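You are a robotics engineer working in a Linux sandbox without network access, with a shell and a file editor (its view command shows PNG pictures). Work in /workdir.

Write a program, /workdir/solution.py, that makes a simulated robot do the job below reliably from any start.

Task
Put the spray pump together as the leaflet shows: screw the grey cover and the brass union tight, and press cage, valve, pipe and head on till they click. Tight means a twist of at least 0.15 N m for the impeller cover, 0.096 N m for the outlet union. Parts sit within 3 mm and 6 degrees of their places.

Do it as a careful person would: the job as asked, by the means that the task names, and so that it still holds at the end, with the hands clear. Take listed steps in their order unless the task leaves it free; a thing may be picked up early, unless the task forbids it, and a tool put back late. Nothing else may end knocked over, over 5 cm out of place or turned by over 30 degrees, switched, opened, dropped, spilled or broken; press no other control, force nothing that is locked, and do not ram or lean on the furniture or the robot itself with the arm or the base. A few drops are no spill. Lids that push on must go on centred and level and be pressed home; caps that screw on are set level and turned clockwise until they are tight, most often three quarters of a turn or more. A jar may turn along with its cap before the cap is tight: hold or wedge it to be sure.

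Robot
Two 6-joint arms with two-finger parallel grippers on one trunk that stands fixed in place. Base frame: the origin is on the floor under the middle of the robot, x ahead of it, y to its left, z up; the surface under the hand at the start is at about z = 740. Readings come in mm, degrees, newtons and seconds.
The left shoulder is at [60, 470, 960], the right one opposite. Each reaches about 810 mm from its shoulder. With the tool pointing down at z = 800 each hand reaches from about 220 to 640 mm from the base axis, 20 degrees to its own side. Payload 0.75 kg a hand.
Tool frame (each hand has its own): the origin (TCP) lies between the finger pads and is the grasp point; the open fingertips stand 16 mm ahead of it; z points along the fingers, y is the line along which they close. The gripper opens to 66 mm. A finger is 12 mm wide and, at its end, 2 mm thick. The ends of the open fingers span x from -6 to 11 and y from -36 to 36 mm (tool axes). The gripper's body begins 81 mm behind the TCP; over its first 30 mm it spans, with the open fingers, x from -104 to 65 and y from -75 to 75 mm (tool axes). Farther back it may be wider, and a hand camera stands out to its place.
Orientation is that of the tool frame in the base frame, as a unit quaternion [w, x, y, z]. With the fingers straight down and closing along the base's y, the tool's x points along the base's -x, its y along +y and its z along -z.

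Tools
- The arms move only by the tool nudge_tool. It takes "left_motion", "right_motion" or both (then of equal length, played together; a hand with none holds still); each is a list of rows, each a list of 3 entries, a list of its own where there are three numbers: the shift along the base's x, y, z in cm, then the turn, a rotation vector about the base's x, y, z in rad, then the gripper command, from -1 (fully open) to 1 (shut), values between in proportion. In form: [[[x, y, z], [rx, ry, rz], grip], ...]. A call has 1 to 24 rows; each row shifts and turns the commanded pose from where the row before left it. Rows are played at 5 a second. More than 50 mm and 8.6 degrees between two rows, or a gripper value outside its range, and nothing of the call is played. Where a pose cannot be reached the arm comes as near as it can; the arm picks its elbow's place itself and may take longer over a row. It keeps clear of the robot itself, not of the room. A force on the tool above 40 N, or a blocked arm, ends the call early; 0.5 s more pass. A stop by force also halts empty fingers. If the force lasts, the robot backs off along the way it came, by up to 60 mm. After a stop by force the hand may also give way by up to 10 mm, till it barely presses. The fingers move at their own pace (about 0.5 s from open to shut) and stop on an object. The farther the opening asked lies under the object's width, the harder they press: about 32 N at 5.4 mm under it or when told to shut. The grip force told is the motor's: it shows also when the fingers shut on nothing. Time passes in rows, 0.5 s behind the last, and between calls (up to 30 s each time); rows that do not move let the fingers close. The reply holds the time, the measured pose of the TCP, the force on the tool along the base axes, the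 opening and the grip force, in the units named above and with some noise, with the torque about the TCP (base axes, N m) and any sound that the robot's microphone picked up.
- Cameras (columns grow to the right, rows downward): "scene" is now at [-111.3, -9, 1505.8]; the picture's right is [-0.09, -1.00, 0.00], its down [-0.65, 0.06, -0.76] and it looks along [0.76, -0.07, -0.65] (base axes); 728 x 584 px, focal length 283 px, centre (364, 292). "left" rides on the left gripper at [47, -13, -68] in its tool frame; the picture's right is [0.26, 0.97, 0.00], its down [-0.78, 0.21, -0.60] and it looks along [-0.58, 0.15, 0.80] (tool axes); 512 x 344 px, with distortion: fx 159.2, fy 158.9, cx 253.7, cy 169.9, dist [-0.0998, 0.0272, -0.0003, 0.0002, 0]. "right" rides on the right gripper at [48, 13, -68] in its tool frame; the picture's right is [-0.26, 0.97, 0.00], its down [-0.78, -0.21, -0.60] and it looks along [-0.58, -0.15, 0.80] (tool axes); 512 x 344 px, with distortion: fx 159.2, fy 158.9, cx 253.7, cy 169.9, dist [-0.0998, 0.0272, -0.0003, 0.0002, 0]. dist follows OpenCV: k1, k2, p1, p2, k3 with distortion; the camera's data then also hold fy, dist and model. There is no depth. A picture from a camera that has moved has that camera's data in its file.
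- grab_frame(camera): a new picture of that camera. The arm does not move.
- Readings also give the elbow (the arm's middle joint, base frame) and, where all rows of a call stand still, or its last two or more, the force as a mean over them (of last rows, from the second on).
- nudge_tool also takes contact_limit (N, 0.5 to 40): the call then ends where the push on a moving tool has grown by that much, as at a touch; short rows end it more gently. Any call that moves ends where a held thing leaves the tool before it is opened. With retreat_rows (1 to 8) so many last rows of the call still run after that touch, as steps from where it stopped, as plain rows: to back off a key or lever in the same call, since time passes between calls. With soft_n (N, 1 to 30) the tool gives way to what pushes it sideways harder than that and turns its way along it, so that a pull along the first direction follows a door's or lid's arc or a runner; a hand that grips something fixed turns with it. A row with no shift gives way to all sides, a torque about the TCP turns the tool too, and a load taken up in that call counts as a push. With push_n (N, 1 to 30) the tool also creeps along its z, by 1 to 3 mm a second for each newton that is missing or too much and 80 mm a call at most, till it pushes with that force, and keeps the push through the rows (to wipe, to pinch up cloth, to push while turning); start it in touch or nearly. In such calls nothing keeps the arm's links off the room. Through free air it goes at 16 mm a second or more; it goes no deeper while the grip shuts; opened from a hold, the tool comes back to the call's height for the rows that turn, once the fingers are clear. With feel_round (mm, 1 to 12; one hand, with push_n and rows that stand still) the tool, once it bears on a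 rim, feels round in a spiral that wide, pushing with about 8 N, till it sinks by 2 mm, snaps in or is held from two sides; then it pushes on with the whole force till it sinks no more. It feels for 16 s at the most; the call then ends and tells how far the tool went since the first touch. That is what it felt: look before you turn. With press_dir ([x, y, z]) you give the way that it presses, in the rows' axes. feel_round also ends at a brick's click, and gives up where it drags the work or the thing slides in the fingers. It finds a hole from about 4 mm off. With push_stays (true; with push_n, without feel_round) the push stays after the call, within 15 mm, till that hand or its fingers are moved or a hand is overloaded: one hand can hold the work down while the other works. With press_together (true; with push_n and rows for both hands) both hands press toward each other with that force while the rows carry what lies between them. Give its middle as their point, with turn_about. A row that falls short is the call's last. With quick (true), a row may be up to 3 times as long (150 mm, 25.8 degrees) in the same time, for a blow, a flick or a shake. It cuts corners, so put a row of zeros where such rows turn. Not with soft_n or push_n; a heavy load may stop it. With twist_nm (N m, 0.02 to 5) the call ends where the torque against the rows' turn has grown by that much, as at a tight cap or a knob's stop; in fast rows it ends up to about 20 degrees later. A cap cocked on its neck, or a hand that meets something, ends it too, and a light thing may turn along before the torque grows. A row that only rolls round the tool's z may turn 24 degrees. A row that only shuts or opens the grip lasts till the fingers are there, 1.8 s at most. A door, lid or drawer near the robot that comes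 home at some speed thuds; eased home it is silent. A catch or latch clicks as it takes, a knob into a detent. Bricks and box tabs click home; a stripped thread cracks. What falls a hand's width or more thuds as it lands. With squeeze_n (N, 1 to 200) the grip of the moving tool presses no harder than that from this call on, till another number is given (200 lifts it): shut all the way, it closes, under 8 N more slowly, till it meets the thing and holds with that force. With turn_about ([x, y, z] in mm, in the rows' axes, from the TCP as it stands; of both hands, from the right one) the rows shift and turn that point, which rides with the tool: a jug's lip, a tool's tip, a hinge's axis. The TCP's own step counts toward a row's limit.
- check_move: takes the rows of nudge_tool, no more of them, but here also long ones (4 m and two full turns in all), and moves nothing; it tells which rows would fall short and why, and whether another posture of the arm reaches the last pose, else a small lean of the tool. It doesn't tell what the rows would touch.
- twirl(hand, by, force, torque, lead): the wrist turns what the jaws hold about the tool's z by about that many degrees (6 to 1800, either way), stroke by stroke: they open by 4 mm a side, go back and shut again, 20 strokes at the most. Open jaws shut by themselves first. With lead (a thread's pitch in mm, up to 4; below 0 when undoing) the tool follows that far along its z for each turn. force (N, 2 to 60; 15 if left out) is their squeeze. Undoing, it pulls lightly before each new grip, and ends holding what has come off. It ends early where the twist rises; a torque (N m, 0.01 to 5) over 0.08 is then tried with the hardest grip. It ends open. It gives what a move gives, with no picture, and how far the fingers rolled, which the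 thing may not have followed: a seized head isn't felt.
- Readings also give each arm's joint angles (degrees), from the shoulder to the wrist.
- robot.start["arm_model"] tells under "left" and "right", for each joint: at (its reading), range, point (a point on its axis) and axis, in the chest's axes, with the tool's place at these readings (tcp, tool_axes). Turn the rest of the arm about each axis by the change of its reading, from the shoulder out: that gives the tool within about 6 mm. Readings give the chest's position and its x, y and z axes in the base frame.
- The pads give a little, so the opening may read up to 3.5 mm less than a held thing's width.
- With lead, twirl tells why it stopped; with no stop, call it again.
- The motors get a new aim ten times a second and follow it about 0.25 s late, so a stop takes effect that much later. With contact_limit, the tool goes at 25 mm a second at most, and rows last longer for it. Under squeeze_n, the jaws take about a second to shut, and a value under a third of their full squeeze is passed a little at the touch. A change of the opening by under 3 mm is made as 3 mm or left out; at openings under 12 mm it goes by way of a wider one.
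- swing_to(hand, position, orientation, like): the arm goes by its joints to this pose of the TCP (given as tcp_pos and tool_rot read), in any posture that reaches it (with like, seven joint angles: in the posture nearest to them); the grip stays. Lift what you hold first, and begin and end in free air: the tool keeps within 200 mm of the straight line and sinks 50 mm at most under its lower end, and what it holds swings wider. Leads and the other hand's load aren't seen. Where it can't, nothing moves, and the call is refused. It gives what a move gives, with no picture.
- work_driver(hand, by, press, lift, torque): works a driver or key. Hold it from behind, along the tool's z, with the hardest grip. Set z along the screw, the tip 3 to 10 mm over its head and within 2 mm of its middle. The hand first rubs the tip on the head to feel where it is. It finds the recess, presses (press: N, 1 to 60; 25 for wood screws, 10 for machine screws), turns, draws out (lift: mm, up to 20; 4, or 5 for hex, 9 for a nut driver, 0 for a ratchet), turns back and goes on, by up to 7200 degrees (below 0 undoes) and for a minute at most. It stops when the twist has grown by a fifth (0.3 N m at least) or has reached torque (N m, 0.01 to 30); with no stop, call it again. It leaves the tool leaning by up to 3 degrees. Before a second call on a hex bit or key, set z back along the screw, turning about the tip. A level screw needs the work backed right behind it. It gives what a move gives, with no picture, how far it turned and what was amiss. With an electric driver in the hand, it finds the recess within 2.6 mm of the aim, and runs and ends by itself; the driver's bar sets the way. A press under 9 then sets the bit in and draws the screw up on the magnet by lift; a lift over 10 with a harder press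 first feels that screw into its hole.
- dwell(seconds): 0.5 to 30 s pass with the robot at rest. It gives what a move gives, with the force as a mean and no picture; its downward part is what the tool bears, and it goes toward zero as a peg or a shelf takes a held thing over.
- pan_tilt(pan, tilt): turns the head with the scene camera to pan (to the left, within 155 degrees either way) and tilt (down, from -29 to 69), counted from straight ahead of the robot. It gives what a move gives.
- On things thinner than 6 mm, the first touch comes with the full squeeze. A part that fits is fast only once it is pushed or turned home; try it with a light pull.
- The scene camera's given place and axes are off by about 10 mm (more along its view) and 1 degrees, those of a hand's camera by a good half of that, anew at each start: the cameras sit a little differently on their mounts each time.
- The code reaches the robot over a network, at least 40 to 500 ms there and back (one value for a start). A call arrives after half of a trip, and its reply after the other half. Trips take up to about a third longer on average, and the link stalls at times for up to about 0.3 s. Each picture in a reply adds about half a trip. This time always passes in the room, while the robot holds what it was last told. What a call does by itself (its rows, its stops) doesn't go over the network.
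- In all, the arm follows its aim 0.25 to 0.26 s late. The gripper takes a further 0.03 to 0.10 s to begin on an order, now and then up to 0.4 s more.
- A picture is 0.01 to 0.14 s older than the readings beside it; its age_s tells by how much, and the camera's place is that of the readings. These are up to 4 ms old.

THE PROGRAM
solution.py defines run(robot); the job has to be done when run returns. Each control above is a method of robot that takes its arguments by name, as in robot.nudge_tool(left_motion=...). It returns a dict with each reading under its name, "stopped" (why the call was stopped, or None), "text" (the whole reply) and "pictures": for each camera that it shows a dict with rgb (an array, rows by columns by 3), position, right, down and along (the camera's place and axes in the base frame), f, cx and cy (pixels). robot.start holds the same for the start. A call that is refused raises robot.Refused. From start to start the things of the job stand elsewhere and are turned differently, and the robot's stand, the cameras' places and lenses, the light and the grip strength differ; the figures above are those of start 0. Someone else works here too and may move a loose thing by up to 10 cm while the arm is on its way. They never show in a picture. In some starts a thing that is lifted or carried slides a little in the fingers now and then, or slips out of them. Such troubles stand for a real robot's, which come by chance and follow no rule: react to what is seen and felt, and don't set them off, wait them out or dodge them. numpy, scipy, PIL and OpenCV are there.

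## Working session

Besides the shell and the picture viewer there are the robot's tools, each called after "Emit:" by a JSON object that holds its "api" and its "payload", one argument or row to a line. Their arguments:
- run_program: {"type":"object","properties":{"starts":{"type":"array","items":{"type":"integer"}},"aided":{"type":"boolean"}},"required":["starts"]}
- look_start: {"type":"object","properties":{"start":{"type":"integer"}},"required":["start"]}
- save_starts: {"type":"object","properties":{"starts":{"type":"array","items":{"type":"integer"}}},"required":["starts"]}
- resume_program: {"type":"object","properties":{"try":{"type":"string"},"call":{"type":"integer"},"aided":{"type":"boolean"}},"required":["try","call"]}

Start 0 reads:
time: 0.0
left_tcp_pos: [316.0, 725.4, 991.6]
left_tool_rot: [-0.01, -0.002, 1.0, -0.01]
left_wrist_force: [-1.0, -0.8, 0.3]
left_moment: [0.03, 0.0, 0.01]
left_finger_gap: 66.0
left_grip_force: 0.1
left_joint angles: [-44.9, 2.8, 0.0, 99.8, 0.0, 79.0, -44.7]
left_elbow: [112.9, 522.0, 1256.9]
right_tcp_pos: [338.3, -98.4, 992.6]
right_tool_rot: [-0.007, -0.003, 1.0, -0.008]
right_wrist_force: [0.0, 0.5, 0.3]
right_moment: [0.02, -0.03, -0.01]
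right_finger_gap: 66.0
right_grip_force: 0.0
right_joint angles: [53.1, 22.4, 0.0, 71.9, 0.1, 86.9, 52.7]
right_elbow: [162.2, -334.9, 1215.1]
chest position: [-0.1, -0.0, 959.9]
chest axes: [[1.0, 0.0, 0.0], [0.0, 1.0, 0.0], [0.0, 0.0, 1.0]]
head pan, tilt: [-5.4, 40.5]
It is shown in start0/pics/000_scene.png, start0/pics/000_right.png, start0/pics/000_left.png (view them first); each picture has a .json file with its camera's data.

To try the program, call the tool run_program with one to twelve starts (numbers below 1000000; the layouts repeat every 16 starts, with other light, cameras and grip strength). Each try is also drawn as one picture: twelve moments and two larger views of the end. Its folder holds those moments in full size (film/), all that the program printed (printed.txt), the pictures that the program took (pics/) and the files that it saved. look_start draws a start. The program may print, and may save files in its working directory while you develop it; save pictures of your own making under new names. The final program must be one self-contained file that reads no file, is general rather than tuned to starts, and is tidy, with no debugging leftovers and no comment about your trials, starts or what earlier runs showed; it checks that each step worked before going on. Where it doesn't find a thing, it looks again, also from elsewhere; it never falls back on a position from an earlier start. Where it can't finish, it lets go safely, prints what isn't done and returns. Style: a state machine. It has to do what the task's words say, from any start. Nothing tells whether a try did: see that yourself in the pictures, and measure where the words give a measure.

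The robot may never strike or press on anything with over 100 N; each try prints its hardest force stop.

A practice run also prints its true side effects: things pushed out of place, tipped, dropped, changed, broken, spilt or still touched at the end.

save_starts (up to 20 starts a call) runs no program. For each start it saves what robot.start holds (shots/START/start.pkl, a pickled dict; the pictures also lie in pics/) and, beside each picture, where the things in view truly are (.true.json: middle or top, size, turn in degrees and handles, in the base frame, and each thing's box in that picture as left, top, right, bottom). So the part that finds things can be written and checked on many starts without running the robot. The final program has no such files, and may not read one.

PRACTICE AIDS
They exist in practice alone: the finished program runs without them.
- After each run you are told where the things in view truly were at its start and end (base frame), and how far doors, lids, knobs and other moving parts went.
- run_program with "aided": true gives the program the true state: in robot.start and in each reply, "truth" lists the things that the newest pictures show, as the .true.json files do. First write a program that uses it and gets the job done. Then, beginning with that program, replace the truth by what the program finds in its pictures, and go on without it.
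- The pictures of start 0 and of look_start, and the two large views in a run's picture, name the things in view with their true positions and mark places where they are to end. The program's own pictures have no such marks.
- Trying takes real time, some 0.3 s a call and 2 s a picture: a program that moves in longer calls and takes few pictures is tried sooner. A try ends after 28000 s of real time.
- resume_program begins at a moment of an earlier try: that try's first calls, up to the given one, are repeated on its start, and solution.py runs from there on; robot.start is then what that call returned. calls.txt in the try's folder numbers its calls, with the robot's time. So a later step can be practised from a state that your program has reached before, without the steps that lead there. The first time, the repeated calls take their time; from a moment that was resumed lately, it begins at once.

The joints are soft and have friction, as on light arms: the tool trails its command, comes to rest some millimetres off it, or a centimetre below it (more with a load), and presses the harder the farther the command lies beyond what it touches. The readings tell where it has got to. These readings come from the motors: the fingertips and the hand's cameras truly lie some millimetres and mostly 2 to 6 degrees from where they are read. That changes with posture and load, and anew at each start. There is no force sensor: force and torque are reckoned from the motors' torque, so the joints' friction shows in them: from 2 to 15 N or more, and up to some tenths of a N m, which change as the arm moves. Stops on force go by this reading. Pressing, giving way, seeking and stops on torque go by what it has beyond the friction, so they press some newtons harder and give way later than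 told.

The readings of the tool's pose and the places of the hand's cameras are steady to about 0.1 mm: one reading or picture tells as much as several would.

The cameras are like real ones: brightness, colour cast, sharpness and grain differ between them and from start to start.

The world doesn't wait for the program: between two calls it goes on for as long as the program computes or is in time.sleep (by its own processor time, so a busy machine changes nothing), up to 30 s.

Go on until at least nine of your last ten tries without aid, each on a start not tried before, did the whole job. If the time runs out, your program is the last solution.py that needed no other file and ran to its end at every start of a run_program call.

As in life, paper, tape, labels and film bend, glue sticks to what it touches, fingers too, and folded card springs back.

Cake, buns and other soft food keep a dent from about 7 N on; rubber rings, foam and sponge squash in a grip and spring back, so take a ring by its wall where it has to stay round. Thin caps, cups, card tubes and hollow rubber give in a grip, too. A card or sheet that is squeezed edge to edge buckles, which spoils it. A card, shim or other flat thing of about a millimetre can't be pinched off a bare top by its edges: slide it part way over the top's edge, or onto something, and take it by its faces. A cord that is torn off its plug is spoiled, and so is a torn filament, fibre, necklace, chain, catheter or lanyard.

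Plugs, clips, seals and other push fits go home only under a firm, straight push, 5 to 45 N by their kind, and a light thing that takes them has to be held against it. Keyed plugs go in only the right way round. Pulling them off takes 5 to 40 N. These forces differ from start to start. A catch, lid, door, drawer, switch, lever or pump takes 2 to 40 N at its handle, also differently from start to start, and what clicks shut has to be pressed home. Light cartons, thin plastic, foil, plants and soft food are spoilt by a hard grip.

```bash
cd /workdir; ls -laR . | head -50; cat start0/pics/*.json; nproc; free -g; python3 -c "import sys, numpy, scipy, cv2, PIL; print(sys.version, numpy.__version__, scipy.__version__, cv2.__version__, PIL.__version__)"
```

```text
.:
total 16
drwxr-xr-x  4 agent agent 4096 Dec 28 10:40 .
drwxr-xr-x 22 root  root  4096 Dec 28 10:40 ..
drwxr-xr-x  2 agent agent 4096 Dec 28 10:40 pics
drwxr-xr-x  3 agent agent 4096 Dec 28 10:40 start0

./pics:
total 8
drwxr-xr-x 2 agent agent 4096 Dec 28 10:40 .
drwxr-xr-x 4 agent agent 4096 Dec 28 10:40 ..

./start0:
total 12
drwxr-xr-x 3 agent agent 4096 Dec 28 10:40 .
drwxr-xr-x 4 agent agent 4096 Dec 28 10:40 ..
drwxr-xr-x 2 agent agent 4096 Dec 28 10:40 pics

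./start0/pics:
total 1152
drwxr-xr-x 2 agent agent   4096 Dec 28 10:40 .
drwxr-xr-x 3 agent agent   4096 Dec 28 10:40 ..
-rw-r--r-- 1 agent agent    276 Jan  1  1970 000_left.json
-rw-r--r-- 1 agent agent 252672 Jan  1  1970 000_left.png
-rw-r--r-- 1 agent agent    277 Jan  1  1970 000_right.json
-rw-r--r-- 1 agent agent 246516 Jan  1  1970 000_right.png
-rw-r--r-- 1 agent agent    197 Jan  1  1970 000_scene.json
-rw-r--r-- 1 agent agent 652564 Jan  1  1970 000_scene.png
{"position": [269.9, 714.4, 1060.7], "right": [-0.2594, 0.9656, -0.0152], "down": [0.7863, 0.2203, 0.5772], "along": [0.5607, 0.1378, -0.8165], "f": 159.2, "cx": 253.7, "cy": 169.9, "fy": 158.9, "dist": [-0.0998, 0.0272, -0.0003, 0.0002, 0], "model": "radial", "age_s": 0.047}{"position": [291.6, -84.3, 1060.6], "right": [0.2493, 0.9682, -0.0198], "down": [0.7849, -0.1902, 0.5897], "along": [0.5671, -0.1626, -0.8074], "f": 159.2, "cx": 253.7, "cy": 169.9, "fy": 158.9, "dist": [-0.0998, 0.0272, -0.0003, 0.0002, 0], "model": "radial", "age_s": 0.025}{"position": [-111.3, -9.0, 1505.8], "right": [-0.0945, -0.9955, 0.0], "down": [-0.6464, 0.0614, -0.7605], "along": [0.7571, -0.0719, -0.6493], "f": 283.2, "cx": 364.0, "cy": 292.0, "age_s": 0.032}2
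               total        used        free      shared  buff/cache   available
Mem:               3           0           3           0           0           3
Swap:              0           0           0
3.13.15 (main, Aug  5 2026, 12:25:43) [GCC 15.3.0] 2.3.5 1.16.1 4.12.0 12.3.0
```

View /workdir/start0/pics/000_scene.png

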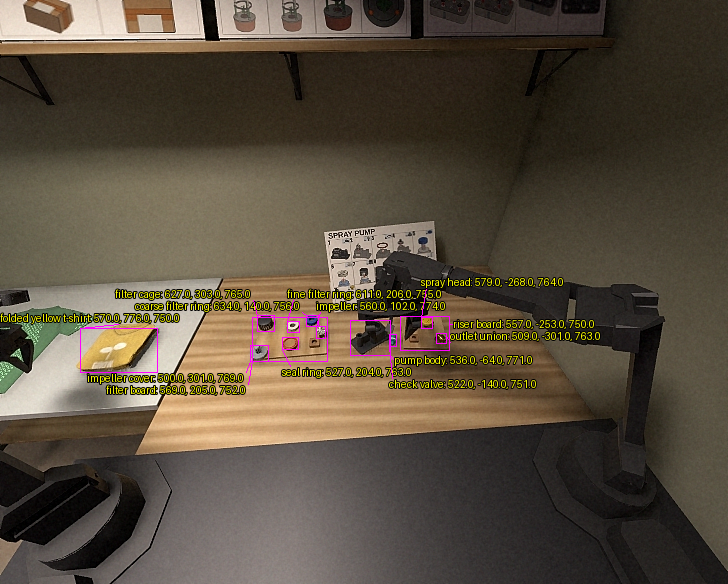

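View /workdir/start0/pics/000_right.png

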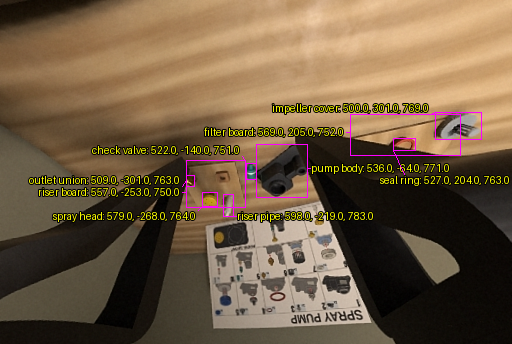

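View /workdir/start0/pics/000_left.png

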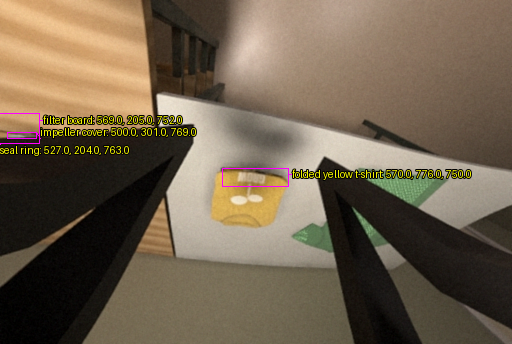

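Emit:
{"api": "save_starts", "payload": {
  "starts": [0,1,2,3,4,5,6,7,8,9,10,11,12,13,14,15]
}}

```text
shots/0: start.pkl, pics/000_scene.true.json, pics/000_right.true.json, pics/000_left.true.json
shots/1: start.pkl, pics/000_scene.true.json, pics/000_right.true.json, pics/000_left.true.json
shots/2: start.pkl, pics/000_scene.true.json, pics/000_right.true.json, pics/000_left.true.json
shots/3: start.pkl, pics/000_scene.true.json, pics/000_right.true.json, pics/000_left.true.json
shots/4: start.pkl, pics/000_scene.true.json, pics/000_right.true.json, pics/000_left.true.json
shots/5: start.pkl, pics/000_scene.true.json, pics/000_right.true.json, pics/000_left.true.json
shots/6: start.pkl, pics/000_scene.true.json, pics/000_right.true.json, pics/000_left.true.json
shots/7: start.pkl, pics/000_scene.true.json, pics/000_right.true.json, pics/000_left.true.json
shots/8: start.pkl, pics/000_scene.true.json, pics/000_right.true.json, pics/000_left.true.json
shots/9: start.pkl, pics/000_scene.true.json, pics/000_right.true.json, pics/000_left.true.json
shots/10: start.pkl, pics/000_scene.true.json, pics/000_right.true.json, pics/000_left.true.json
shots/11: start.pkl, pics/000_scene.true.json, pics/000_right.true.json, pics/000_left.true.json
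shots/12: start.pkl, pics/000_scene.true.json, pics/000_right.true.json, pics/000_left.true.json
shots/13: start.pkl, pics/000_scene.true.json, pics/000_right.true.json, pics/000_left.true.json
shots/14: start.pkl, pics/000_scene.true.json, pics/000_right.true.json, pics/000_left.true.json
shots/15: start.pkl, pics/000_scene.true.json, pics/000_right.true.json, pics/000_left.true.json
```

Emit:
{"api": "look_start", "payload": {
  "start": 1
}}

```text
time: 0.0
left_tcp_pos: [332.5, 707.3, 998.8]
left_tool_rot: [-0.01, -0.002, 1.0, -0.009]
left_wrist_force: [0.0, 0.5, 0.7]
left_moment: [0.03, 0.01, 0.0]
left_finger_gap: 66.0
left_grip_force: 0.1
left_joint angles: [-41.0, 2.6, 0.0, 98.7, 0.0, 80.4, -40.9]
left_elbow: [115.0, 518.0, 1256.9]
right_tcp_pos: [272.0, -99.0, 1081.5]
right_tool_rot: [-0.005, -0.003, 1.0, -0.008]
right_wrist_force: [0.1, -1.0, 0.6]
right_moment: [-0.01, 0.02, 0.01]
right_finger_gap: 66.0
right_grip_force: 0.1
right_joint angles: [60.2, 14.9, 0.0, 66.1, 0.1, 100.1, 59.9]
right_elbow: [127.1, -352.8, 1235.2]
chest position: [0.1, 0.0, 960.0]
chest axes: [[1.0, 0.0004, 0.0], [-0.0004, 1.0, 0.0], [0.0, 0.0, 1.0]]
head pan, tilt: [-13.2, 53.7]
pictures: runs/002_start1/pics/000_scene.png, runs/002_start1/pics/000_right.png, runs/002_start1/pics/000_left.png
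```

```bash
cd /workdir; ls -R shots/0 runs; python3 - <<'E'
import pickle, json
s=pickle.load(open('shots/0/start.pkl','rb'))
for k,v in s.items():
    if k=='pictures':
        for c,p in v.items():
            print(c,{a:(b if a!='rgb' else b.shape) for a,b in p.items()})
    else: print(k,':',v)
print(json.dumps(json.load(open('shots/0/pics/000_scene.true.json'))))
print(json.dumps(json.load(open('shots/0/pics/000_right.true.json'))))
E
```

```text
runs:
002_start1

runs/002_start1:
pics

runs/002_start1/pics:
000_left.json
000_left.png
000_right.json
000_right.png
000_scene.json
000_scene.png

shots/0:
pics
start.pkl

shots/0/pics:
000_left.json
000_left.png
000_left.true.json
000_right.json
000_right.png
000_right.true.json
000_scene.json
000_scene.png
000_scene.true.json
stopped : None
text : time: 0.0
left_tcp_pos: [316.0, 725.4, 991.6]
left_tool_rot: [-0.01, -0.002, 1.0, -0.01]
left_wrist_force: [-1.0, -0.8, 0.3]
left_moment: [0.03, 0.0, 0.01]
left_finger_gap: 66.0
left_grip_force: 0.1
left_joint angles: [-44.9, 2.8, 0.0, 99.8, 0.0, 79.0, -44.7]
left_elbow: [112.9, 522.0, 1256.9]
right_tcp_pos: [338.3, -98.4, 992.6]
right_tool_rot: [-0.007, -0.003, 1.0, -0.008]
right_wrist_force: [0.0, 0.5, 0.3]
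right_moment: [0.02, -0.03, -0.01]
right_finger_gap: 66.0
right_grip_force: 0.0
right_joint angles: [53.1, 22.4, 0.0, 71.9, 0.1, 86.9, 52.7]
right_elbow: [162.2, -334.9, 1215.1]
chest position: [-0.1, -0.0, 959.9]
chest axes: [[1.0, 0.0, 0.0], [0.0, 1.0, 0.0], [0.0, 0.0, 1.0]]
head pan, tilt: [-5.4, 40.5]
time : 0.0
left_tcp_pos : [316.0, 725.4, 991.6]
left_tool_rot : [-0.01, -0.002, 1.0, -0.01]
left_wrist_force : [-1.0, -0.8, 0.3]
left_moment : [0.03, 0.0, 0.01]
left_finger_gap : 66.0
left_grip_force : 0.1
left_joint angles : [-44.9, 2.8, 0.0, 99.8, 0.0, 79.0, -44.7]
left_elbow : [112.9, 522.0, 1256.9]
right_tcp_pos : [338.3, -98.4, 992.6]
right_tool_rot : [-0.007, -0.003, 1.0, -0.008]
right_wrist_force : [0.0, 0.5, 0.3]
right_moment : [0.02, -0.03, -0.01]
right_finger_gap : 66.0
right_grip_force : 0.0
right_joint angles : [53.1, 22.4, 0.0, 71.9, 0.1, 86.9, 52.7]
right_elbow : [162.2, -334.9, 1215.1]
chest position : [-0.1, -0.0, 959.9]
chest axes : [[1.0, 0.0, 0.0], [0.0, 1.0, 0.0], [0.0, 0.0, 1.0]]
head pan, tilt : [-5.4, 40.5]
scene {'position': array([-111.3,   -9. , 1505.8]), 'right': array([-0.0945, -0.9955,  0.    ]), 'down': array([-0.6464,  0.0614, -0.7605]), 'along': array([ 0.7571, -0.0719, -0.6493]), 'f': 283.2, 'cx': 364.0, 'cy': 292.0, 'age_s': 0.032, 'rgb': (584, 728, 3)}
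right {'position': array([ 291.6,  -84.3, 1060.6]), 'right': array([ 0.2493,  0.9682, -0.0198]), 'down': array([ 0.7849, -0.1902,  0.5897]), 'along': array([ 0.5671, -0.1626, -0.8074]), 'f': 159.2, 'cx': 253.7, 'cy': 169.9, 'fy': 158.9, 'dist': array([-0.0998,  0.0272, -0.0003,  0.0002,  0.    ]), 'model': 'radial', 'age_s': 0.025, 'rgb': (344, 512, 3)}
left {'position': array([ 269.9,  714.4, 1060.7]), 'right': array([-0.2594,  0.9656, -0.0152]), 'down': array([0.7863, 0.2203, 0.5772]), 'along': array([ 0.5607,  0.1378, -0.8165]), 'f': 159.2, 'cx': 253.7, 'cy': 169.9, 'fy': 158.9, 'dist': array([-0.0998,  0.0272, -0.0003,  0.0002,  0.    ]), 'model': 'radial', 'age_s': 0.047, 'rgb': (344, 512, 3)}
arm_model : {'left': {'at': [-44.88, 2.84, 0.0, 99.75, -0.04, 79.02, -44.69], 'range': [[-175.0, 175.0], [-104.0, 70.0], [0.0, 0.0], [2.0, 178.0], [-175.0, 175.0], [-105.0, 126.0], [-175.0, 175.0]], 'point': [[60.0, 470.0, -48.0], [60.0, 470.0, 0.0], [60.0, 470.0, 0.0], [112.7, 522.5, 296.7], [251.0, 660.2, 253.1], [320.1, 729.1, 231.3], [318.0, 727.0, 126.6]], 'axis': [[0.0, 0.0, -1.0], [-0.7056, 0.7086, 0.0], [0.0, 0.0, 0.0], [-0.7056, 0.7086, 0.0], [-0.6915, -0.6887, 0.2181], [-0.7055, 0.7087, 0.0007], [0.0204, 0.0194, 0.9996]], 'slides': [False, False, False, False, False, False, False], 'tcp': [316.1, 725.2, 31.6], 'tool_axes': [[-0.9998, -0.0038, 0.0197], [-0.0042, 0.9998, -0.0193], [-0.0196, -0.0194, -0.9996]]}, 'right': {'at': [53.13, 22.36, 0.0, 71.93, 0.12, 86.91, 52.66], 'range': [[-175.0, 175.0], [-104.0, 70.0], [0.0, 0.0], [2.0, 178.0], [-175.0, 175.0], [-105.0, 126.0], [-175.0, 175.0]], 'point': [[60.0, -470.0, -48.1], [60.0, -470.0, 0.0], [60.0, -470.0, 0.0], [161.5, -334.6, 254.8], [281.2, -175.1, 239.8], [341.0, -95.3, 232.3], [339.5, -96.9, 127.6]], 'axis': [[0.0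, 0.0, 1.0], [-0.8, 0.6, 0.0], [0.0, 0.0, 0.0], [-0.8, 0.6, 0.0], [0.5983, 0.7978, -0.0749], [-0.7999, 0.6001, 0.0021], [-0.0143, -0.0156, -0.9998]], 'slides': [False, False, False, False, False, False, False], 'tcp': [338.2, -98.4, 32.6], 'tool_axes': [[-0.9999, -0.0073, 0.0136], [-0.0075, 0.9999, -0.0155], [-0.0135, -0.0156, -0.9998]]}}
{"time_s": 0.0, "things": [{"name": "pump body", "centre": [536.0, -64.0, 771.0], "size": [128.0, 72.0, 63.0], "yaw": 121.0, "tilt": 0, "foot_top_z": [740.0, 803.0], "box": [350, 320, 390, 355]}, {"name": "impeller", "centre": [560.0, 102.0, 774.0], "size": [30.0, 29.0, 50.0], "yaw": 70.0, "tilt": 0, "foot_top_z": [749.0, 799.0], "box": [316, 326, 325, 338]}, {"name": "seal ring", "centre": [527.0, 204.0, 763.0], "size": [51.0, 50.0, 4.0], "yaw": -88.0, "tilt": 0, "foot_top_z": [761.0, 764.0], "box": [282, 337, 298, 349]}, {"name": "coarse filter ring", "centre": [634.0, 140.0, 756.0], "size": [42.0, 40.0, 14.0], "yaw": -131.0, "tilt": 0, "foot_top_z": [749.0, 763.0], "box": [306, 315, 318, 326]}, {"name": "fine filter ring", "centre": [611.0, 206.0, 755.0], "size": [42.0, 40.0, 12.0], "yaw": -88.0, "tilt": 0, "foot_top_z": [749.0, 761.0], "box": [287, 321, 299, 332]}, {"name": "impeller cover", "centre": [500.0, 301.0, 769.0], "size": [52.0, 52.0, 40.0], "yaw": 106.0, "tilt": 0, "foot_top_z": [749.0, 789.0], "box": [250, 345, 268, 361]}, {"name": "filter cage", "centre": [627.0, 303.0, 765.0], "size": [50.0, 50.0, 32.0], "yaw": 150.0, "tilt": 0, "foot_top_z": [749.0, 780.0], "box": [257, 315, 274, 331]}, {"name": "outlet union", "centre": [509.0, -301.0, 763.0], "size": [26.0, 25.0, 34.0], "yaw": 124.0, "tilt": 80, "foot_top_z": [747.0, 779.0], "box": [436, 333, 446, 343]}, {"name": "check valve", "centre": [522.0, -140.0, 751.0], "size":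 [22.0, 21.0, 40.0], "yaw": 80.0, "tilt": 90, "foot_top_z": [736.0, 766.0], "box": [389, 334, 396, 346]}, {"name": "riser pipe", "centre": [598.0, -219.0, 783.0], "size": [17.0, 17.0, 68.0], "yaw": -96.0, "tilt": 0, "foot_top_z": [749.0, 817.0]}, {"name": "spray head", "centre": [579.0, -268.0, 764.0], "size": [38.0, 37.0, 30.0], "yaw": -51.0, "tilt": 0, "foot_top_z": [749.0, 779.0], "box": [421, 317, 432, 328]}, {"name": "folded yellow t-shirt", "centre": [570.0, 776.0, 750.0], "size": [180.0, 199.0, 20.0], "yaw": -91.0, "tilt": 0, "foot_top_z": [737.0, 762.0], "box": [80, 328, 157, 372]}, {"name": "riser board", "centre": [557.0, -253.0, 750.0], "size": [150.0, 150.0, 20.0], "yaw": -96.0, "tilt": 0, "foot_top_z": [740.0, 760.0], "box": [400, 316, 449, 350]}, {"name": "filter board", "centre": [569.0, 205.0, 752.0], "size": [240.0, 170.0, 24.0], "yaw": -88.0, "tilt": 0, "foot_top_z": [740.0, 763.0], "box": [252, 317, 327, 361]}]}
{"time_s": 0.0, "things": [{"name": "pump body", "centre": [536.0, -64.0, 771.0], "size": [128.0, 72.0, 63.0], "yaw": 121.0, "tilt": 0, "foot_top_z": [740.0, 803.0], "box": [256, 144, 307, 197]}, {"name": "impeller", "centre": [560.0, 102.0, 774.0], "size": [30.0, 29.0, 50.0], "yaw": 70.0, "tilt": 0, "foot_top_z": [749.0, 799.0]}, {"name": "seal ring", "centre": [527.0, 204.0, 763.0], "size": [51.0, 50.0, 4.0], "yaw": -88.0, "tilt": 0, "foot_top_z": [761.0, 764.0], "box": [393, 138, 415, 150]}, {"name": "coarse filter ring", "centre": [634.0, 140.0, 756.0], "size": [42.0, 40.0, 14.0], "yaw": -131.0, "tilt": 0, "foot_top_z": [749.0, 763.0]}, {"name": "fine filter ring", "centre": [611.0, 206.0, 755.0], "size": [42.0, 40.0, 12.0], "yaw": -88.0, "tilt": 0, "foot_top_z": [749.0, 761.0]}, {"name": "impeller cover", "centre": [500.0, 301.0, 769.0], "size":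 [52.0, 52.0, 40.0], "yaw": 106.0, "tilt": 0, "foot_top_z": [749.0, 789.0], "box": [435, 112, 481, 139]}, {"name": "filter cage", "centre": [627.0, 303.0, 765.0], "size": [50.0, 50.0, 32.0], "yaw": 150.0, "tilt": 0, "foot_top_z": [749.0, 780.0]}, {"name": "outlet union", "centre": [509.0, -301.0, 763.0], "size": [26.0, 25.0, 34.0], "yaw": 124.0, "tilt": 80, "foot_top_z": [747.0, 779.0], "box": [186, 175, 194, 186]}, {"name": "check valve", "centre": [522.0, -140.0, 751.0], "size": [22.0, 21.0, 40.0], "yaw": 80.0, "tilt": 90, "foot_top_z": [736.0, 766.0], "box": [246, 163, 256, 179]}, {"name": "riser pipe", "centre": [598.0, -219.0, 783.0], "size": [17.0, 17.0, 68.0], "yaw": -96.0, "tilt": 0, "foot_top_z": [749.0, 817.0], "box": [223, 194, 233, 216]}, {"name": "spray head", "centre": [579.0, -268.0, 764.0], "size": [38.0, 37.0, 30.0], "yaw": -51.0, "tilt": 0, "foot_top_z": [749.0, 779.0], "box": [202, 192, 217, 206]}, {"name": "folded yellow t-shirt", "centre": [570.0, 776.0, 750.0], "size": [180.0, 199.0, 20.0], "yaw": -91.0, "tilt": 0, "foot_top_z": [737.0, 762.0]}, {"name": "riser board", "centre": [557.0, -253.0, 750.0], "size": [150.0, 150.0, 20.0], "yaw": -96.0, "tilt": 0, "foot_top_z": [740.0, 760.0], "box": [186, 160, 245, 207]}, {"name": "filter board", "centre": [569.0, 205.0, 752.0], "size": [240.0, 170.0, 24.0], "yaw": -88.0, "tilt": 0, "foot_top_z": [740.0, 763.0], "box": [350, 114, 460, 155]}]}
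```

View /workdir/runs/002_start1/pics/000_scene.png

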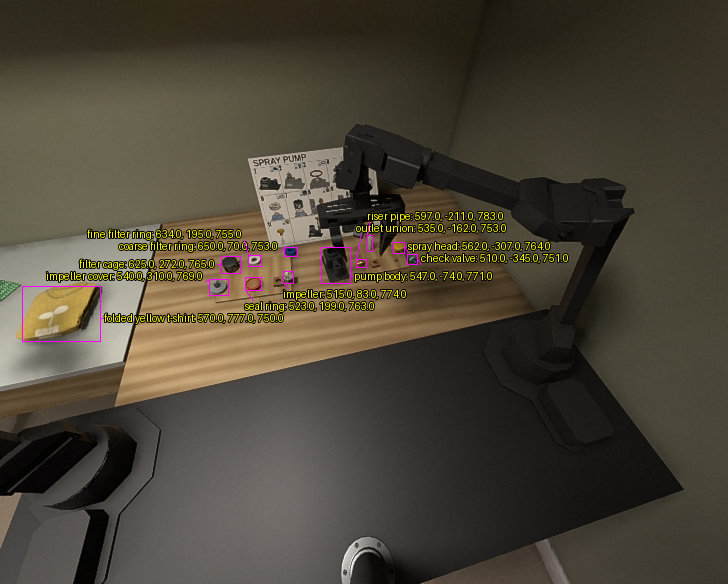

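```bash
cd /workdir; python3 - <<'E'
import pickle, json
names={}
for i in range(16):
    s=pickle.load(open(f'shots/{i}/start.pkl','rb'))
    print('---',i,s['left_tcp_pos'],s['right_tcp_pos'],s['head pan, tilt'], s['pictures']['scene']['position'], s['pictures']['scene']['f'], s['pictures']['right']['f'])
    t={}
    for c in ['scene','right','left']:
        for th in json.load(open(f'shots/{i}/pics/000_{c}.true.json'))['things']:
            t[th['name']]=th
    for n,th in t.items():
        names.setdefault(n,[]).append((i,th))
for n,l in names.items():
    print(n)
    for i,th in l:
        print('  ',i,th['centre'],th['size'],th['yaw'],th['tilt'],th['foot_top_z'],{k:v for k,v in th.items() if k not in ('name','centre','size','yaw','tilt','foot_top_z','box')} or '')
E
```

```text
--- 0 [316.0, 725.4, 991.6] [338.3, -98.4, 992.6] [-5.4, 40.5] [-111.3   -9.  1505.8] 283.2 159.2
--- 1 [332.5, 707.3, 998.8] [272.0, -99.0, 1081.5] [-13.2, 53.7] [-126.9  -18.8 1485.1] 284.6 159.2
--- 2 [327.4, 133.9, 1012.8] [322.8, -143.4, 1000.3] [-0.2, 38.3] [-1.0900e+02 -4.0000e-01  1.5095e+03] 277.4 159.2
--- 3 [330.0, 712.3, 1040.2] [317.4, -155.5, 1053.3] [-2.3, 38.5] [-109.2   -4.  1509.2] 374.7 159.2
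--- 4 [397.2, 127.5, 968.1] [333.1, -116.2, 1008.7] [-0.8, 50.3] [-1.2060e+02 -1.3000e+00  1.4901e+03] 306.3 159.2
--- 5 [413.5, 772.3, 960.7] [387.7, -152.9, 968.6] [4.3, 48.9] [-119.3    6.6 1492.3] 338.5 159.2
--- 6 [378.9, 174.4, 995.5] [369.0, -195.1, 989.7] [0.6, 49.6] [-1.1980e+02  8.0000e-01  1.4912e+03] 294.3 159.2
--- 7 [322.3, 721.4, 1071.7] [268.9, -106.3, 1078.7] [-10.9, 51.9] [-124.   -15.9 1487.7] 320.9 159.2
--- 8 [330.8, 125.8, 1054.2] [375.4, -181.9, 1000.7] [-0.5, 40.3] [-1.107e+02 -1.000e+00  1.506e+03] 301.6 159.2
--- 9 [273.2, 95.3, 1070.6] [313.8, -163.2, 1036.7] [-8.0, 55.5] [-127.6  -11.2 1482.6] 323.0 159.2
--- 10 [392.5, 141.7, 968.5] [324.2, -140.0, 1012.7] [-1.3, 48.8] [-119.    -2.  1492.3] 330.2 159.2
--- 11 [308.4, 172.8, 1061.7] [273.8, -92.9, 1052.9] [-1.8, 54.9] [-126.2   -2.6 1483.3] 361.9 159.2
--- 12 [317.7, 157.1, 1040.3] [329.5, -125.3, 1040.1] [-8.3, 50.0] [-121.2  -12.5 1490.6] 339.7 159.2
--- 13 [346.4, 68.4, 1001.9] [347.7, -231.1, 1026.2] [5.5, 54.1] [-125.5    7.8 1484.5] 308.8 159.2
--- 14 [377.3, 178.5, 991.2] [330.4, -122.6, 1032.8] [9.8, 57.4] [-130.4   13.2 1480. ] 276.8 159.2
--- 15 [328.9, 712.1, 1001.9] [264.2, -117.0, 1064.1] [-9.6, 52.5] [-124.3  -14.  1486.9] 288.2 159.2
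pump body
   0 [536.0, -64.0, 771.0] [128.0, 72.0, 63.0] 121.0 0 [740.0, 803.0] 
   1 [547.0, -74.0, 771.0] [128.0, 72.0, 63.0] -175.0 0 [740.0, 803.0] 
   2 [534.0, -98.0, 771.0] [128.0, 72.0, 63.0] -13.0 0 [740.0, 803.0] 
   3 [593.0, -45.0, 771.0] [128.0, 72.0, 63.0] 16.0 0 [740.0, 803.0] 
   4 [550.0, -69.0, 771.0] [128.0, 72.0, 63.0] 30.0 0 [740.0, 803.0] 
   5 [601.0, -80.0, 771.0] [128.0, 72.0, 63.0] -21.0 0 [740.0, 803.0] 
   6 [525.0, -106.0, 771.0] [128.0, 72.0, 63.0] 170.0 0 [740.0, 803.0] 
   7 [509.0, -32.0, 771.0] [128.0, 72.0, 63.0] 136.0 0 [740.0, 803.0] 
   8 [594.0, -25.0, 771.0] [128.0, 72.0, 63.0] -9.0 0 [740.0, 803.0] 
   9 [525.0, -53.0, 771.0] [128.0, 72.0, 63.0] 122.0 0 [740.0, 803.0] 
   10 [538.0, -60.0, 771.0] [128.0, 72.0, 63.0] -37.0 0 [740.0, 803.0] 
   11 [587.0, -41.0, 771.0] [128.0, 72.0, 63.0] -39.0 0 [740.0, 803.0] 
   12 [509.0, -56.0, 771.0] [128.0, 72.0, 63.0] 177.0 0 [740.0, 803.0] 
   13 [574.0, -93.0, 771.0] [128.0, 72.0, 63.0] 66.0 0 [740.0, 803.0] 
   14 [599.0, -57.0, 771.0] [128.0, 72.0, 63.0] 37.0 0 [740.0, 803.0] 
   15 [559.0, -48.0, 771.0] [128.0, 72.0, 63.0] 131.0 0 [740.0, 803.0] 
impeller
   0 [560.0, 102.0, 774.0] [30.0, 29.0, 50.0] 70.0 0 [749.0, 799.0] 
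   1 [515.0, 83.0, 774.0] [30.0, 29.0, 50.0] 177.0 0 [749.0, 799.0] 
   2 [450.0, 46.0, 754.0] [30.0, 29.0, 50.0] -44.0 75 [729.0, 779.0] 
   3 [481.0, 110.0, 774.0] [30.0, 29.0, 50.0] -2.0 0 [749.0, 799.0] 
   4 [507.0, 121.0, 774.0] [30.0, 29.0, 50.0] -96.0 0 [749.0, 799.0] 
   5 [546.0, 102.0, 774.0] [30.0, 29.0, 50.0] -60.0 0 [749.0, 799.0] 
   6 [465.0, 91.0, 765.0] [30.0, 29.0, 50.0] 176.0 0 [740.0, 790.0] 
   7 [485.0, 84.0, 774.0] [30.0, 29.0, 50.0] -166.0 0 [749.0, 799.0] 
   8 [486.0, 113.0, 774.0] [30.0, 29.0, 50.0] 138.0 0 [749.0, 799.0] 
   9 [503.0, 116.0, 774.0] [30.0, 29.0, 50.0] -96.0 0 [749.0, 799.0] 
   10 [529.0, 112.0, 774.0] [30.0, 29.0, 50.0] -114.0 0 [749.0, 799.0] 
   11 [546.0, 79.0, 774.0] [30.0, 29.0, 50.0] 28.0 0 [749.0, 799.0] 
   12 [557.0, 130.0, 774.0] [30.0, 29.0, 50.0] -93.0 0 [749.0, 799.0] 
   13 [503.0, 54.0, 774.0] [30.0, 29.0, 50.0] -92.0 0 [749.0, 799.0] 
   14 [550.0, 103.0, 774.0] [30.0, 29.0, 50.0] -7.0 0 [749.0, 799.0] 
   15 [553.0, 112.0, 774.0] [30.0, 29.0, 50.0] 179.0 0 [749.0, 799.0] 
seal ring
   0 [527.0, 204.0, 763.0] [51.0, 50.0, 4.0] -88.0 0 [761.0, 764.0] 
   1 [523.0, 199.0, 763.0] [51.0, 50.0, 4.0] -94.0 0 [761.0, 764.0] 
   2 [517.0, 186.0, 763.0] [51.0, 50.0, 4.0] -90.0 0 [761.0, 764.0] 
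   3 [517.0, 186.0, 763.0] [51.0, 50.0, 4.0] -90.0 0 [761.0, 764.0] 
   4 [515.0, 201.0, 763.0] [51.0, 50.0, 4.0] -96.0 0 [761.0, 764.0] 
   5 [517.0, 186.0, 763.0] [51.0, 50.0, 4.0] -90.0 0 [761.0, 764.0] 
   6 [517.0, 186.0, 763.0] [51.0, 50.0, 4.0] -90.0 0 [761.0, 764.0] 
   7 [516.0, 181.0, 763.0] [51.0, 50.0, 4.0] -92.0 0 [761.0, 764.0] 
   8 [515.0, 197.0, 763.0] [51.0, 50.0, 4.0] -87.0 0 [761.0, 764.0] 
   9 [511.0, 195.0, 763.0] [51.0, 50.0, 4.0] -96.0 0 [761.0, 764.0] 
   10 [534.0, 219.0, 763.0] [51.0, 50.0, 4.0] -80.0 0 [761.0, 764.0] 
   11 [509.0, 177.0, 763.0] [51.0, 50.0, 4.0] -87.0 0 [761.0, 764.0] 
   12 [517.0, 186.0, 763.0] [51.0, 50.0, 4.0] -90.0 0 [761.0, 764.0] 
   13 [505.0, 133.0, 763.0] [51.0, 50.0, 4.0] -92.0 0 [761.0, 764.0] 
   14 [515.0, 186.0, 763.0] [51.0, 50.0, 4.0] -87.0 0 [761.0, 764.0] 
   15 [517.0, 186.0, 763.0] [51.0, 50.0, 4.0] -90.0 0 [761.0, 764.0] 
coarse filter ring
   0 [634.0, 140.0, 756.0] [42.0, 40.0, 14.0] -131.0 0 [749.0, 763.0] 
   1 [650.0, 70.0, 753.0] [42.0, 40.0, 14.0] 165.0 18 [738.0, 767.0] 
   2 [590.0, 167.0, 756.0] [42.0, 40.0, 14.0] 61.0 0 [749.0, 763.0] 
   3 [592.0, 68.0, 756.0] [42.0, 40.0, 14.0] -97.0 0 [749.0, 763.0] 
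   4 [590.0, 112.0, 756.0] [42.0, 40.0, 14.0] -96.0 0 [749.0, 763.0] 
   5 [592.0, 169.0, 756.0] [42.0, 40.0, 14.0] -82.0 0 [749.0, 763.0] 
   6 [573.0, 91.0, 756.0] [42.0, 40.0, 14.0] -132.0 0 [749.0, 763.0] 
   7 [639.0, 80.0, 756.0] [42.0, 40.0, 14.0] 136.0 0 [749.0, 763.0] 
   8 [639.0, 135.0, 756.0] [42.0, 40.0, 14.0] 51.0 0 [749.0, 763.0] 
   9 [637.0, 111.0, 754.0] [42.0, 40.0, 14.0] -110.0 20 [739.0, 769.0] 
   10 [607.0, 134.0, 756.0] [42.0, 40.0, 14.0] 29.0 0 [749.0, 763.0] 
   11 [631.0, 65.0, 756.0] [42.0, 40.0, 14.0] 171.0 0 [749.0, 763.0] 
   12 [625.0, 163.0, 756.0] [42.0, 40.0, 14.0] -165.0 0 [749.0, 763.0] 
   13 [603.0, 27.0, 756.0] [42.0, 40.0, 14.0] -178.0 0 [749.0, 763.0] 
   14 [636.0, 88.0, 756.0] [42.0, 40.0, 14.0] 77.0 0 [749.0, 763.0] 
   15 [622.0, 155.0, 756.0] [42.0, 40.0, 14.0] 169.0 0 [749.0, 763.0] 
fine filter ring
   0 [611.0, 206.0, 755.0] [42.0, 40.0, 12.0] -88.0 0 [749.0, 761.0] 
   1 [634.0, 195.0, 755.0] [42.0, 40.0, 12.0] 24.0 0 [749.0, 761.0] 
   2 [462.0, 111.0, 752.0] [42.0, 40.0, 12.0] 84.0 17 [740.0, 764.0] 
   3 [579.0, 202.0, 755.0] [42.0, 40.0, 12.0] 101.0 0 [749.0, 761.0] 
   4 [582.0, 199.0, 755.0] [42.0, 40.0, 12.0] -105.0 0 [749.0, 761.0] 
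   5 [475.0, 100.0, 755.0] [42.0, 40.0, 12.0] -81.0 0 [749.0, 761.0] 
   6 [622.0, 160.0, 755.0] [42.0, 40.0, 12.0] 80.0 0 [749.0, 761.0] 
   7 [600.0, 178.0, 755.0] [42.0, 40.0, 12.0] -92.0 0 [749.0, 761.0] 
   8 [629.0, 207.0, 755.0] [42.0, 40.0, 12.0] -86.0 0 [749.0, 761.0] 
   9 [576.0, 187.0, 755.0] [42.0, 40.0, 12.0] 38.0 0 [749.0, 761.0] 
   10 [626.0, 246.0, 755.0] [42.0, 40.0, 12.0] 133.0 0 [749.0, 761.0] 
   11 [630.0, 198.0, 755.0] [42.0, 40.0, 12.0] -1.0 0 [749.0, 761.0] 
   12 [653.0, 267.0, 752.0] [42.0, 40.0, 12.0] -89.0 19 [740.0, 764.0] 
   13 [637.0, 111.0, 753.0] [42.0, 40.0, 12.0] 89.0 23 [740.0, 767.0] 
   14 [596.0, 208.0, 755.0] [42.0, 40.0, 12.0] 97.0 0 [749.0, 761.0] 
   15 [465.0, 90.0, 752.0] [42.0, 40.0, 12.0] 20.0 19 [738.0, 766.0] 
impeller cover
   0 [500.0, 301.0, 769.0] [52.0, 52.0, 40.0] 106.0 0 [749.0, 789.0] 
   1 [540.0, 310.0, 769.0] [52.0, 52.0, 40.0] 59.0 0 [749.0, 789.0] 
   2 [466.0, 287.0, 767.0] [52.0, 52.0, 40.0] 172.0 16 [740.0, 793.0] 
   3 [517.0, 269.0, 769.0] [52.0, 52.0, 40.0] -90.0 0 [749.0, 789.0] 
   4 [531.0, 312.0, 769.0] [52.0, 52.0, 40.0] 16.0 0 [749.0, 789.0] 
   5 [517.0, 269.0, 769.0] [52.0, 52.0, 40.0] -90.0 0 [749.0, 789.0] 
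   6 [517.0, 269.0, 769.0] [52.0, 52.0, 40.0] -90.0 0 [749.0, 789.0] 
   7 [508.0, 258.0, 769.0] [52.0, 52.0, 40.0] -88.0 0 [749.0, 789.0] 
   8 [528.0, 302.0, 769.0] [52.0, 52.0, 40.0] 89.0 0 [749.0, 789.0] 
   9 [479.0, 281.0, 769.0] [52.0, 52.0, 40.0] -169.0 0 [749.0, 789.0] 
   10 [489.0, 297.0, 769.0] [52.0, 52.0, 40.0] 82.0 0 [749.0, 789.0] 
   11 [505.0, 260.0, 769.0] [52.0, 52.0, 40.0] -87.0 0 [749.0, 789.0] 
   12 [466.0, 280.0, 767.0] [52.0, 52.0, 40.0] -116.0 19 [737.0, 798.0] 
   13 [472.0, 245.0, 767.0] [52.0, 52.0, 40.0] 17.0 17 [737.0, 796.0] 
   14 [475.0, 259.0, 769.0] [52.0, 52.0, 40.0] 23.0 0 [749.0, 789.0] 
   15 [497.0, 320.0, 766.0] [52.0, 52.0, 40.0] -139.0 15 [737.0, 795.0] 
filter cage
   0 [627.0, 303.0, 765.0] [50.0, 50.0, 32.0] 150.0 0 [749.0, 780.0] 
   1 [625.0, 272.0, 765.0] [50.0, 50.0, 32.0] -77.0 0 [749.0, 780.0] 
   2 [583.0, 266.0, 765.0] [50.0, 50.0, 32.0] 172.0 0 [749.0, 780.0] 
   3 [596.0, 285.0, 765.0] [50.0, 50.0, 32.0] -59.0 0 [749.0, 780.0] 
   4 [642.0, 265.0, 765.0] [50.0, 50.0, 32.0] 49.0 0 [749.0, 780.0] 
   5 [614.0, 287.0, 765.0] [50.0, 50.0, 32.0] 110.0 0 [749.0, 780.0] 
   6 [601.0, 269.0, 765.0] [50.0, 50.0, 32.0] -90.0 0 [749.0, 780.0] 
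   7 [625.0, 290.0, 765.0] [50.0, 50.0, 32.0] 6.0 0 [749.0, 781.0] 
   8 [630.0, 295.0, 765.0] [50.0, 50.0, 32.0] -161.0 0 [749.0, 780.0] 
   9 [637.0, 315.0, 761.0] [50.0, 50.0, 32.0] -110.0 13 [740.0, 782.0] 
   10 [603.0, 315.0, 765.0] [50.0, 50.0, 32.0] -80.0 0 [749.0, 780.0] 
   11 [587.0, 290.0, 765.0] [50.0, 50.0, 32.0] 32.0 0 [749.0, 780.0] 
   12 [573.0, 277.0, 765.0] [50.0, 50.0, 32.0] 178.0 0 [749.0, 780.0] 
   13 [608.0, 262.0, 762.0] [50.0, 50.0, 32.0] 158.0 16 [738.0, 786.0] 
   14 [645.0, 295.0, 762.0] [50.0, 50.0, 32.0] -111.0 15 [737.0, 786.0] 
   15 [605.0, 304.0, 765.0] [50.0, 50.0, 32.0] -28.0 0 [749.0, 780.0] 
outlet union
   0 [509.0, -301.0, 763.0] [26.0, 25.0, 34.0] 124.0 80 [747.0, 779.0] 
   1 [535.0, -162.0, 753.0] [26.0, 25.0, 34.0] 172.0 100 [734.0, 773.0] 
   2 [502.0, -256.0, 762.0] [26.0, 25.0, 34.0] -158.0 90 [749.0, 774.0] 
   3 [547.0, -190.0, 762.0] [26.0, 25.0, 34.0] 162.0 90 [749.0, 774.0] 
   4 [549.0, -229.0, 762.0] [26.0, 25.0, 34.0] 88.0 90 [749.0, 774.0] 
   5 [642.0, -219.0, 753.0] [26.0, 25.0, 34.0] -144.0 90 [738.0, 768.0] 
   6 [568.0, -203.0, 762.0] [26.0, 25.0, 34.0] -3.0 90 [744.0, 780.0] 
   7 [499.0, -187.0, 762.0] [26.0, 25.0, 34.0] -162.0 90 [749.0, 774.0] 
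   8 [498.0, -261.0, 762.0] [26.0, 25.0, 34.0] 96.0 90 [749.0, 774.0] 
   9 [502.0, -252.0, 762.0] [26.0, 25.0, 34.0] -136.0 90 [749.0, 774.0] 
   10 [508.0, -173.0, 753.0] [26.0, 25.0, 34.0] 70.0 90 [737.0, 768.0] 
   11 [608.0, -240.0, 762.0] [26.0, 25.0, 34.0] -89.0 90 [749.0, 774.0] 
   12 [420.0, -415.0, 753.0] [26.0, 25.0, 34.0] -130.0 90 [738.0, 768.0] 
   13 [551.0, -312.0, 762.0] [26.0, 25.0, 34.0] 155.0 90 [749.0, 774.0] 
   14 [550.0, -264.0, 762.0] [26.0, 25.0, 34.0] 5.0 90 [749.0, 774.0] 
   15 [553.0, -210.0, 762.0] [26.0, 25.0, 34.0] 165.0 90 [749.0, 774.0] 
check valve
   0 [522.0, -140.0, 751.0] [22.0, 21.0, 40.0] 80.0 90 [736.0, 766.0] 
   1 [510.0, -345.0, 751.0] [22.0, 21.0, 40.0] -75.0 90 [737.0, 765.0] 
   2 [492.0, -316.0, 760.0] [22.0, 21.0, 40.0] -91.0 90 [749.0, 770.0] 
   3 [498.0, -337.0, 753.0] [22.0, 21.0, 40.0] 158.0 83 [739.0, 766.0] 
   4 [412.0, -280.0, 751.0] [22.0, 21.0, 40.0] -8.0 90 [736.0, 765.0] 
   5 [564.0, -266.0, 760.0] [22.0, 21.0, 40.0] -54.0 90 [749.0, 770.0] 
   6 [552.0, -263.0, 760.0] [22.0, 21.0, 40.0] 13.0 90 [749.0, 770.0] 
   7 [509.0, -246.0, 760.0] [22.0, 21.0, 40.0] 44.0 90 [749.0, 770.0] 
   8 [536.0, -143.0, 751.0] [22.0, 21.0, 40.0] -105.0 90 [737.0, 765.0] 
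   9 [615.0, -303.0, 760.0] [22.0, 21.0, 40.0] -3.0 90 [749.0, 770.0] 
   10 [494.0, -331.0, 760.0] [22.0, 21.0, 40.0] -38.0 90 [749.0, 770.0] 
   11 [633.0, -317.0, 753.0] [22.0, 21.0, 40.0] 3.0 115 [735.0, 771.0] 
   12 [552.0, -189.0, 760.0] [22.0, 21.0, 40.0] -120.0 90 [749.0, 770.0] 
   13 [472.0, -400.0, 751.0] [22.0, 21.0, 40.0] 93.0 90 [738.0, 763.0] 
   14 [544.0, -302.0, 760.0] [22.0, 21.0, 40.0] 98.0 90 [749.0, 770.0] 
   15 [468.0, -244.0, 753.0] [22.0, 21.0, 40.0] 90.0 83 [740.0, 766.0] 
riser pipe
   0 [598.0, -219.0, 783.0] [17.0, 17.0, 68.0] -96.0 0 [749.0, 817.0] 
   1 [597.0, -211.0, 783.0] [17.0, 17.0, 68.0] -90.0 0 [749.0, 817.0] 
   2 [591.0, -215.0, 783.0] [17.0, 17.0, 68.0] -87.0 0 [749.0, 817.0] 
   3 [597.0, -211.0, 783.0] [17.0, 17.0, 68.0] -90.0 0 [749.0, 817.0] 
   4 [590.0, -194.0, 783.0] [17.0, 17.0, 68.0] -89.0 0 [749.0, 817.0] 
   5 [592.0, -220.0, 783.0] [17.0, 17.0, 68.0] -87.0 0 [749.0, 817.0] 
   6 [603.0, -214.0, 783.0] [17.0, 17.0, 68.0] -93.0 0 [749.0, 817.0] 
   7 [607.0, -217.0, 783.0] [17.0, 17.0, 68.0] -98.0 0 [749.0, 817.0] 
   8 [597.0, -211.0, 783.0] [17.0, 17.0, 68.0] -90.0 0 [749.0, 817.0] 
   9 [606.0, -234.0, 783.0] [17.0, 17.0, 68.0] -106.0 0 [749.0, 817.0] 
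   10 [601.0, -220.0, 783.0] [17.0, 17.0, 68.0] -87.0 0 [749.0, 817.0] 
   11 [585.0, -196.0, 783.0] [17.0, 17.0, 68.0] -78.0 0 [749.0, 817.0] 
   12 [597.0, -211.0, 783.0] [17.0, 17.0, 68.0] -90.0 0 [749.0, 817.0] 
   13 [596.0, -263.0, 783.0] [17.0, 17.0, 68.0] -92.0 0 [749.0, 817.0] 
   14 [590.0, -219.0, 783.0] [17.0, 17.0, 68.0] -91.0 0 [749.0, 817.0] 
   15 [591.0, -211.0, 783.0] [17.0, 17.0, 68.0] -82.0 0 [749.0, 817.0] 
spray head
   0 [579.0, -268.0, 764.0] [38.0, 37.0, 30.0] -51.0 0 [749.0, 779.0] 
   1 [562.0, -307.0, 764.0] [38.0, 37.0, 30.0] -83.0 0 [749.0, 779.0] 
   2 [591.0, -319.0, 764.0] [38.0, 37.0, 30.0] 89.0 0 [749.0, 779.0] 
   3 [557.0, -314.0, 764.0] [38.0, 37.0, 30.0] 59.0 0 [749.0, 779.0] 
   4 [622.0, -296.0, 764.0] [38.0, 37.0, 30.0] -9.0 0 [749.0, 779.0] 
   5 [572.0, -318.0, 764.0] [38.0, 37.0, 30.0] -84.0 0 [749.0, 779.0] 
   6 [720.0, -198.0, 755.0] [38.0, 37.0, 30.0] 107.0 180 [740.0, 770.0] 
   7 [570.0, -268.0, 764.0] [38.0, 37.0, 30.0] -9.0 0 [749.0, 779.0] 
   8 [567.0, -306.0, 764.0] [38.0, 37.0, 30.0] -61.0 0 [749.0, 779.0] 
   9 [561.0, -302.0, 764.0] [38.0, 37.0, 30.0] 112.0 0 [749.0, 779.0] 
   10 [580.0, -312.0, 764.0] [38.0, 37.0, 30.0] -109.0 0 [749.0, 779.0] 
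   11 [486.0, -166.0, 755.0] [38.0, 37.0, 30.0] -80.0 0 [740.0, 770.0] 
   12 [538.0, -314.0, 764.0] [38.0, 37.0, 30.0] -139.0 0 [749.0, 779.0] 
   13 [642.0, -381.0, 755.0] [38.0, 37.0, 30.0] -16.0 0 [740.0, 770.0] 
   14 [603.0, -278.0, 764.0] [38.0, 37.0, 30.0] 160.0 0 [749.0, 779.0] 
   15 [506.0, -289.0, 764.0] [38.0, 37.0, 30.0] 56.0 0 [749.0, 779.0] 
folded yellow t-shirt
   0 [570.0, 776.0, 750.0] [180.0, 199.0, 20.0] -91.0 0 [737.0, 762.0] 
   1 [570.0, 777.0, 750.0] [180.0, 199.0, 20.0] -91.0 0 [737.0, 762.0] 
   3 [570.0, 776.0, 750.0] [180.0, 199.0, 20.0] -91.0 0 [737.0, 762.0] 
   5 [570.0, 777.0, 750.0] [180.0, 199.0, 20.0] -91.0 0 [737.0, 762.0] 
   7 [570.0, 776.0, 750.0] [180.0, 199.0, 20.0] -91.0 0 [737.0, 762.0] 
   15 [570.0, 776.0, 750.0] [180.0, 199.0, 20.0] -91.0 0 [737.0, 762.0] 
riser board
   0 [557.0, -253.0, 750.0] [150.0, 150.0, 20.0] -96.0 0 [740.0, 760.0] 
   2 [555.0, -255.0, 750.0] [150.0, 150.0, 20.0] -87.0 0 [740.0, 760.0] 
   3 [559.0, -249.0, 750.0] [150.0, 150.0, 20.0] -90.0 0 [740.0, 760.0] 
   4 [552.0, -232.0, 750.0] [150.0, 150.0, 20.0] -89.0 0 [740.0, 760.0] 
   5 [556.0, -260.0, 750.0] [150.0, 150.0, 20.0] -87.0 0 [740.0, 760.0] 
   6 [563.0, -250.0, 750.0] [150.0, 150.0, 20.0] -93.0 0 [740.0, 760.0] 
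   8 [559.0, -249.0, 750.0] [150.0, 150.0, 20.0] -90.0 0 [740.0, 760.0] 
   9 [559.0, -261.0, 750.0] [150.0, 150.0, 20.0] -106.0 0 [740.0, 760.0] 
   10 [565.0, -260.0, 750.0] [150.0, 150.0, 20.0] -87.0 0 [740.0, 760.0] 
   11 [556.0, -241.0, 750.0] [150.0, 150.0, 20.0] -78.0 0 [740.0, 760.0] 
   12 [559.0, -249.0, 750.0] [150.0, 150.0, 20.0] -90.0 0 [740.0, 760.0] 
   13 [556.0, -300.0, 750.0] [150.0, 150.0, 20.0] -92.0 0 [740.0, 760.0] 
   14 [551.0, -256.0, 750.0] [150.0, 150.0, 20.0] -91.0 0 [740.0, 760.0] 
filter board
   0 [569.0, 205.0, 752.0] [240.0, 170.0, 24.0] -88.0 0 [740.0, 763.0] 
   2 [559.0, 186.0, 752.0] [240.0, 170.0, 24.0] -90.0 0 [740.0, 763.0] 
   4 [557.0, 196.0, 752.0] [240.0, 170.0, 24.0] -96.0 0 [740.0, 763.0] 
   5 [559.0, 186.0, 752.0] [240.0, 170.0, 24.0] -90.0 0 [740.0, 763.0] 
   6 [559.0, 186.0, 752.0] [240.0, 170.0, 24.0] -90.0 0 [740.0, 763.0] 
   8 [557.0, 199.0, 752.0] [240.0, 170.0, 24.0] -87.0 0 [740.0, 763.0] 
   9 [553.0, 191.0, 752.0] [240.0, 170.0, 24.0] -96.0 0 [740.0, 763.0] 
   10 [576.0, 226.0, 752.0] [240.0, 170.0, 24.0] -80.0 0 [740.0, 763.0] 
   11 [551.0, 179.0, 752.0] [240.0, 170.0, 24.0] -87.0 0 [740.0, 763.0] 
   12 [559.0, 186.0, 752.0] [240.0, 170.0, 24.0] -90.0 0 [740.0, 763.0] 
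   13 [547.0, 132.0, 752.0] [240.0, 170.0, 24.0] -92.0 0 [740.0, 763.0] 
   14 [557.0, 188.0, 752.0] [240.0, 170.0, 24.0] -87.0 0 [740.0, 763.0] 
pump leaflet
   5 [790.0, -20.0, 873.0] [420.0, 193.0, 265.0] -90.0 0 [740.0, 1005.0] 
```

```bash
cd /workdir; python3 - <<'E'
from PIL import Image
W=Image.new('RGB',(728*3,584*2))
for k,i in enumerate([2,3,5,11,12,13]):
    W.paste(Image.open(f'shots/{i}/pics/000_scene.png'),((k%3)*728,(k//3)*584))
W.save('pics/m.png')
im=Image.open('shots/3/pics/000_scene.png').crop((150,180,550,420)).resize((1600,960),Image.LANCZOS); im.save('pics/z.png')
E
```

```text
(no output)
```

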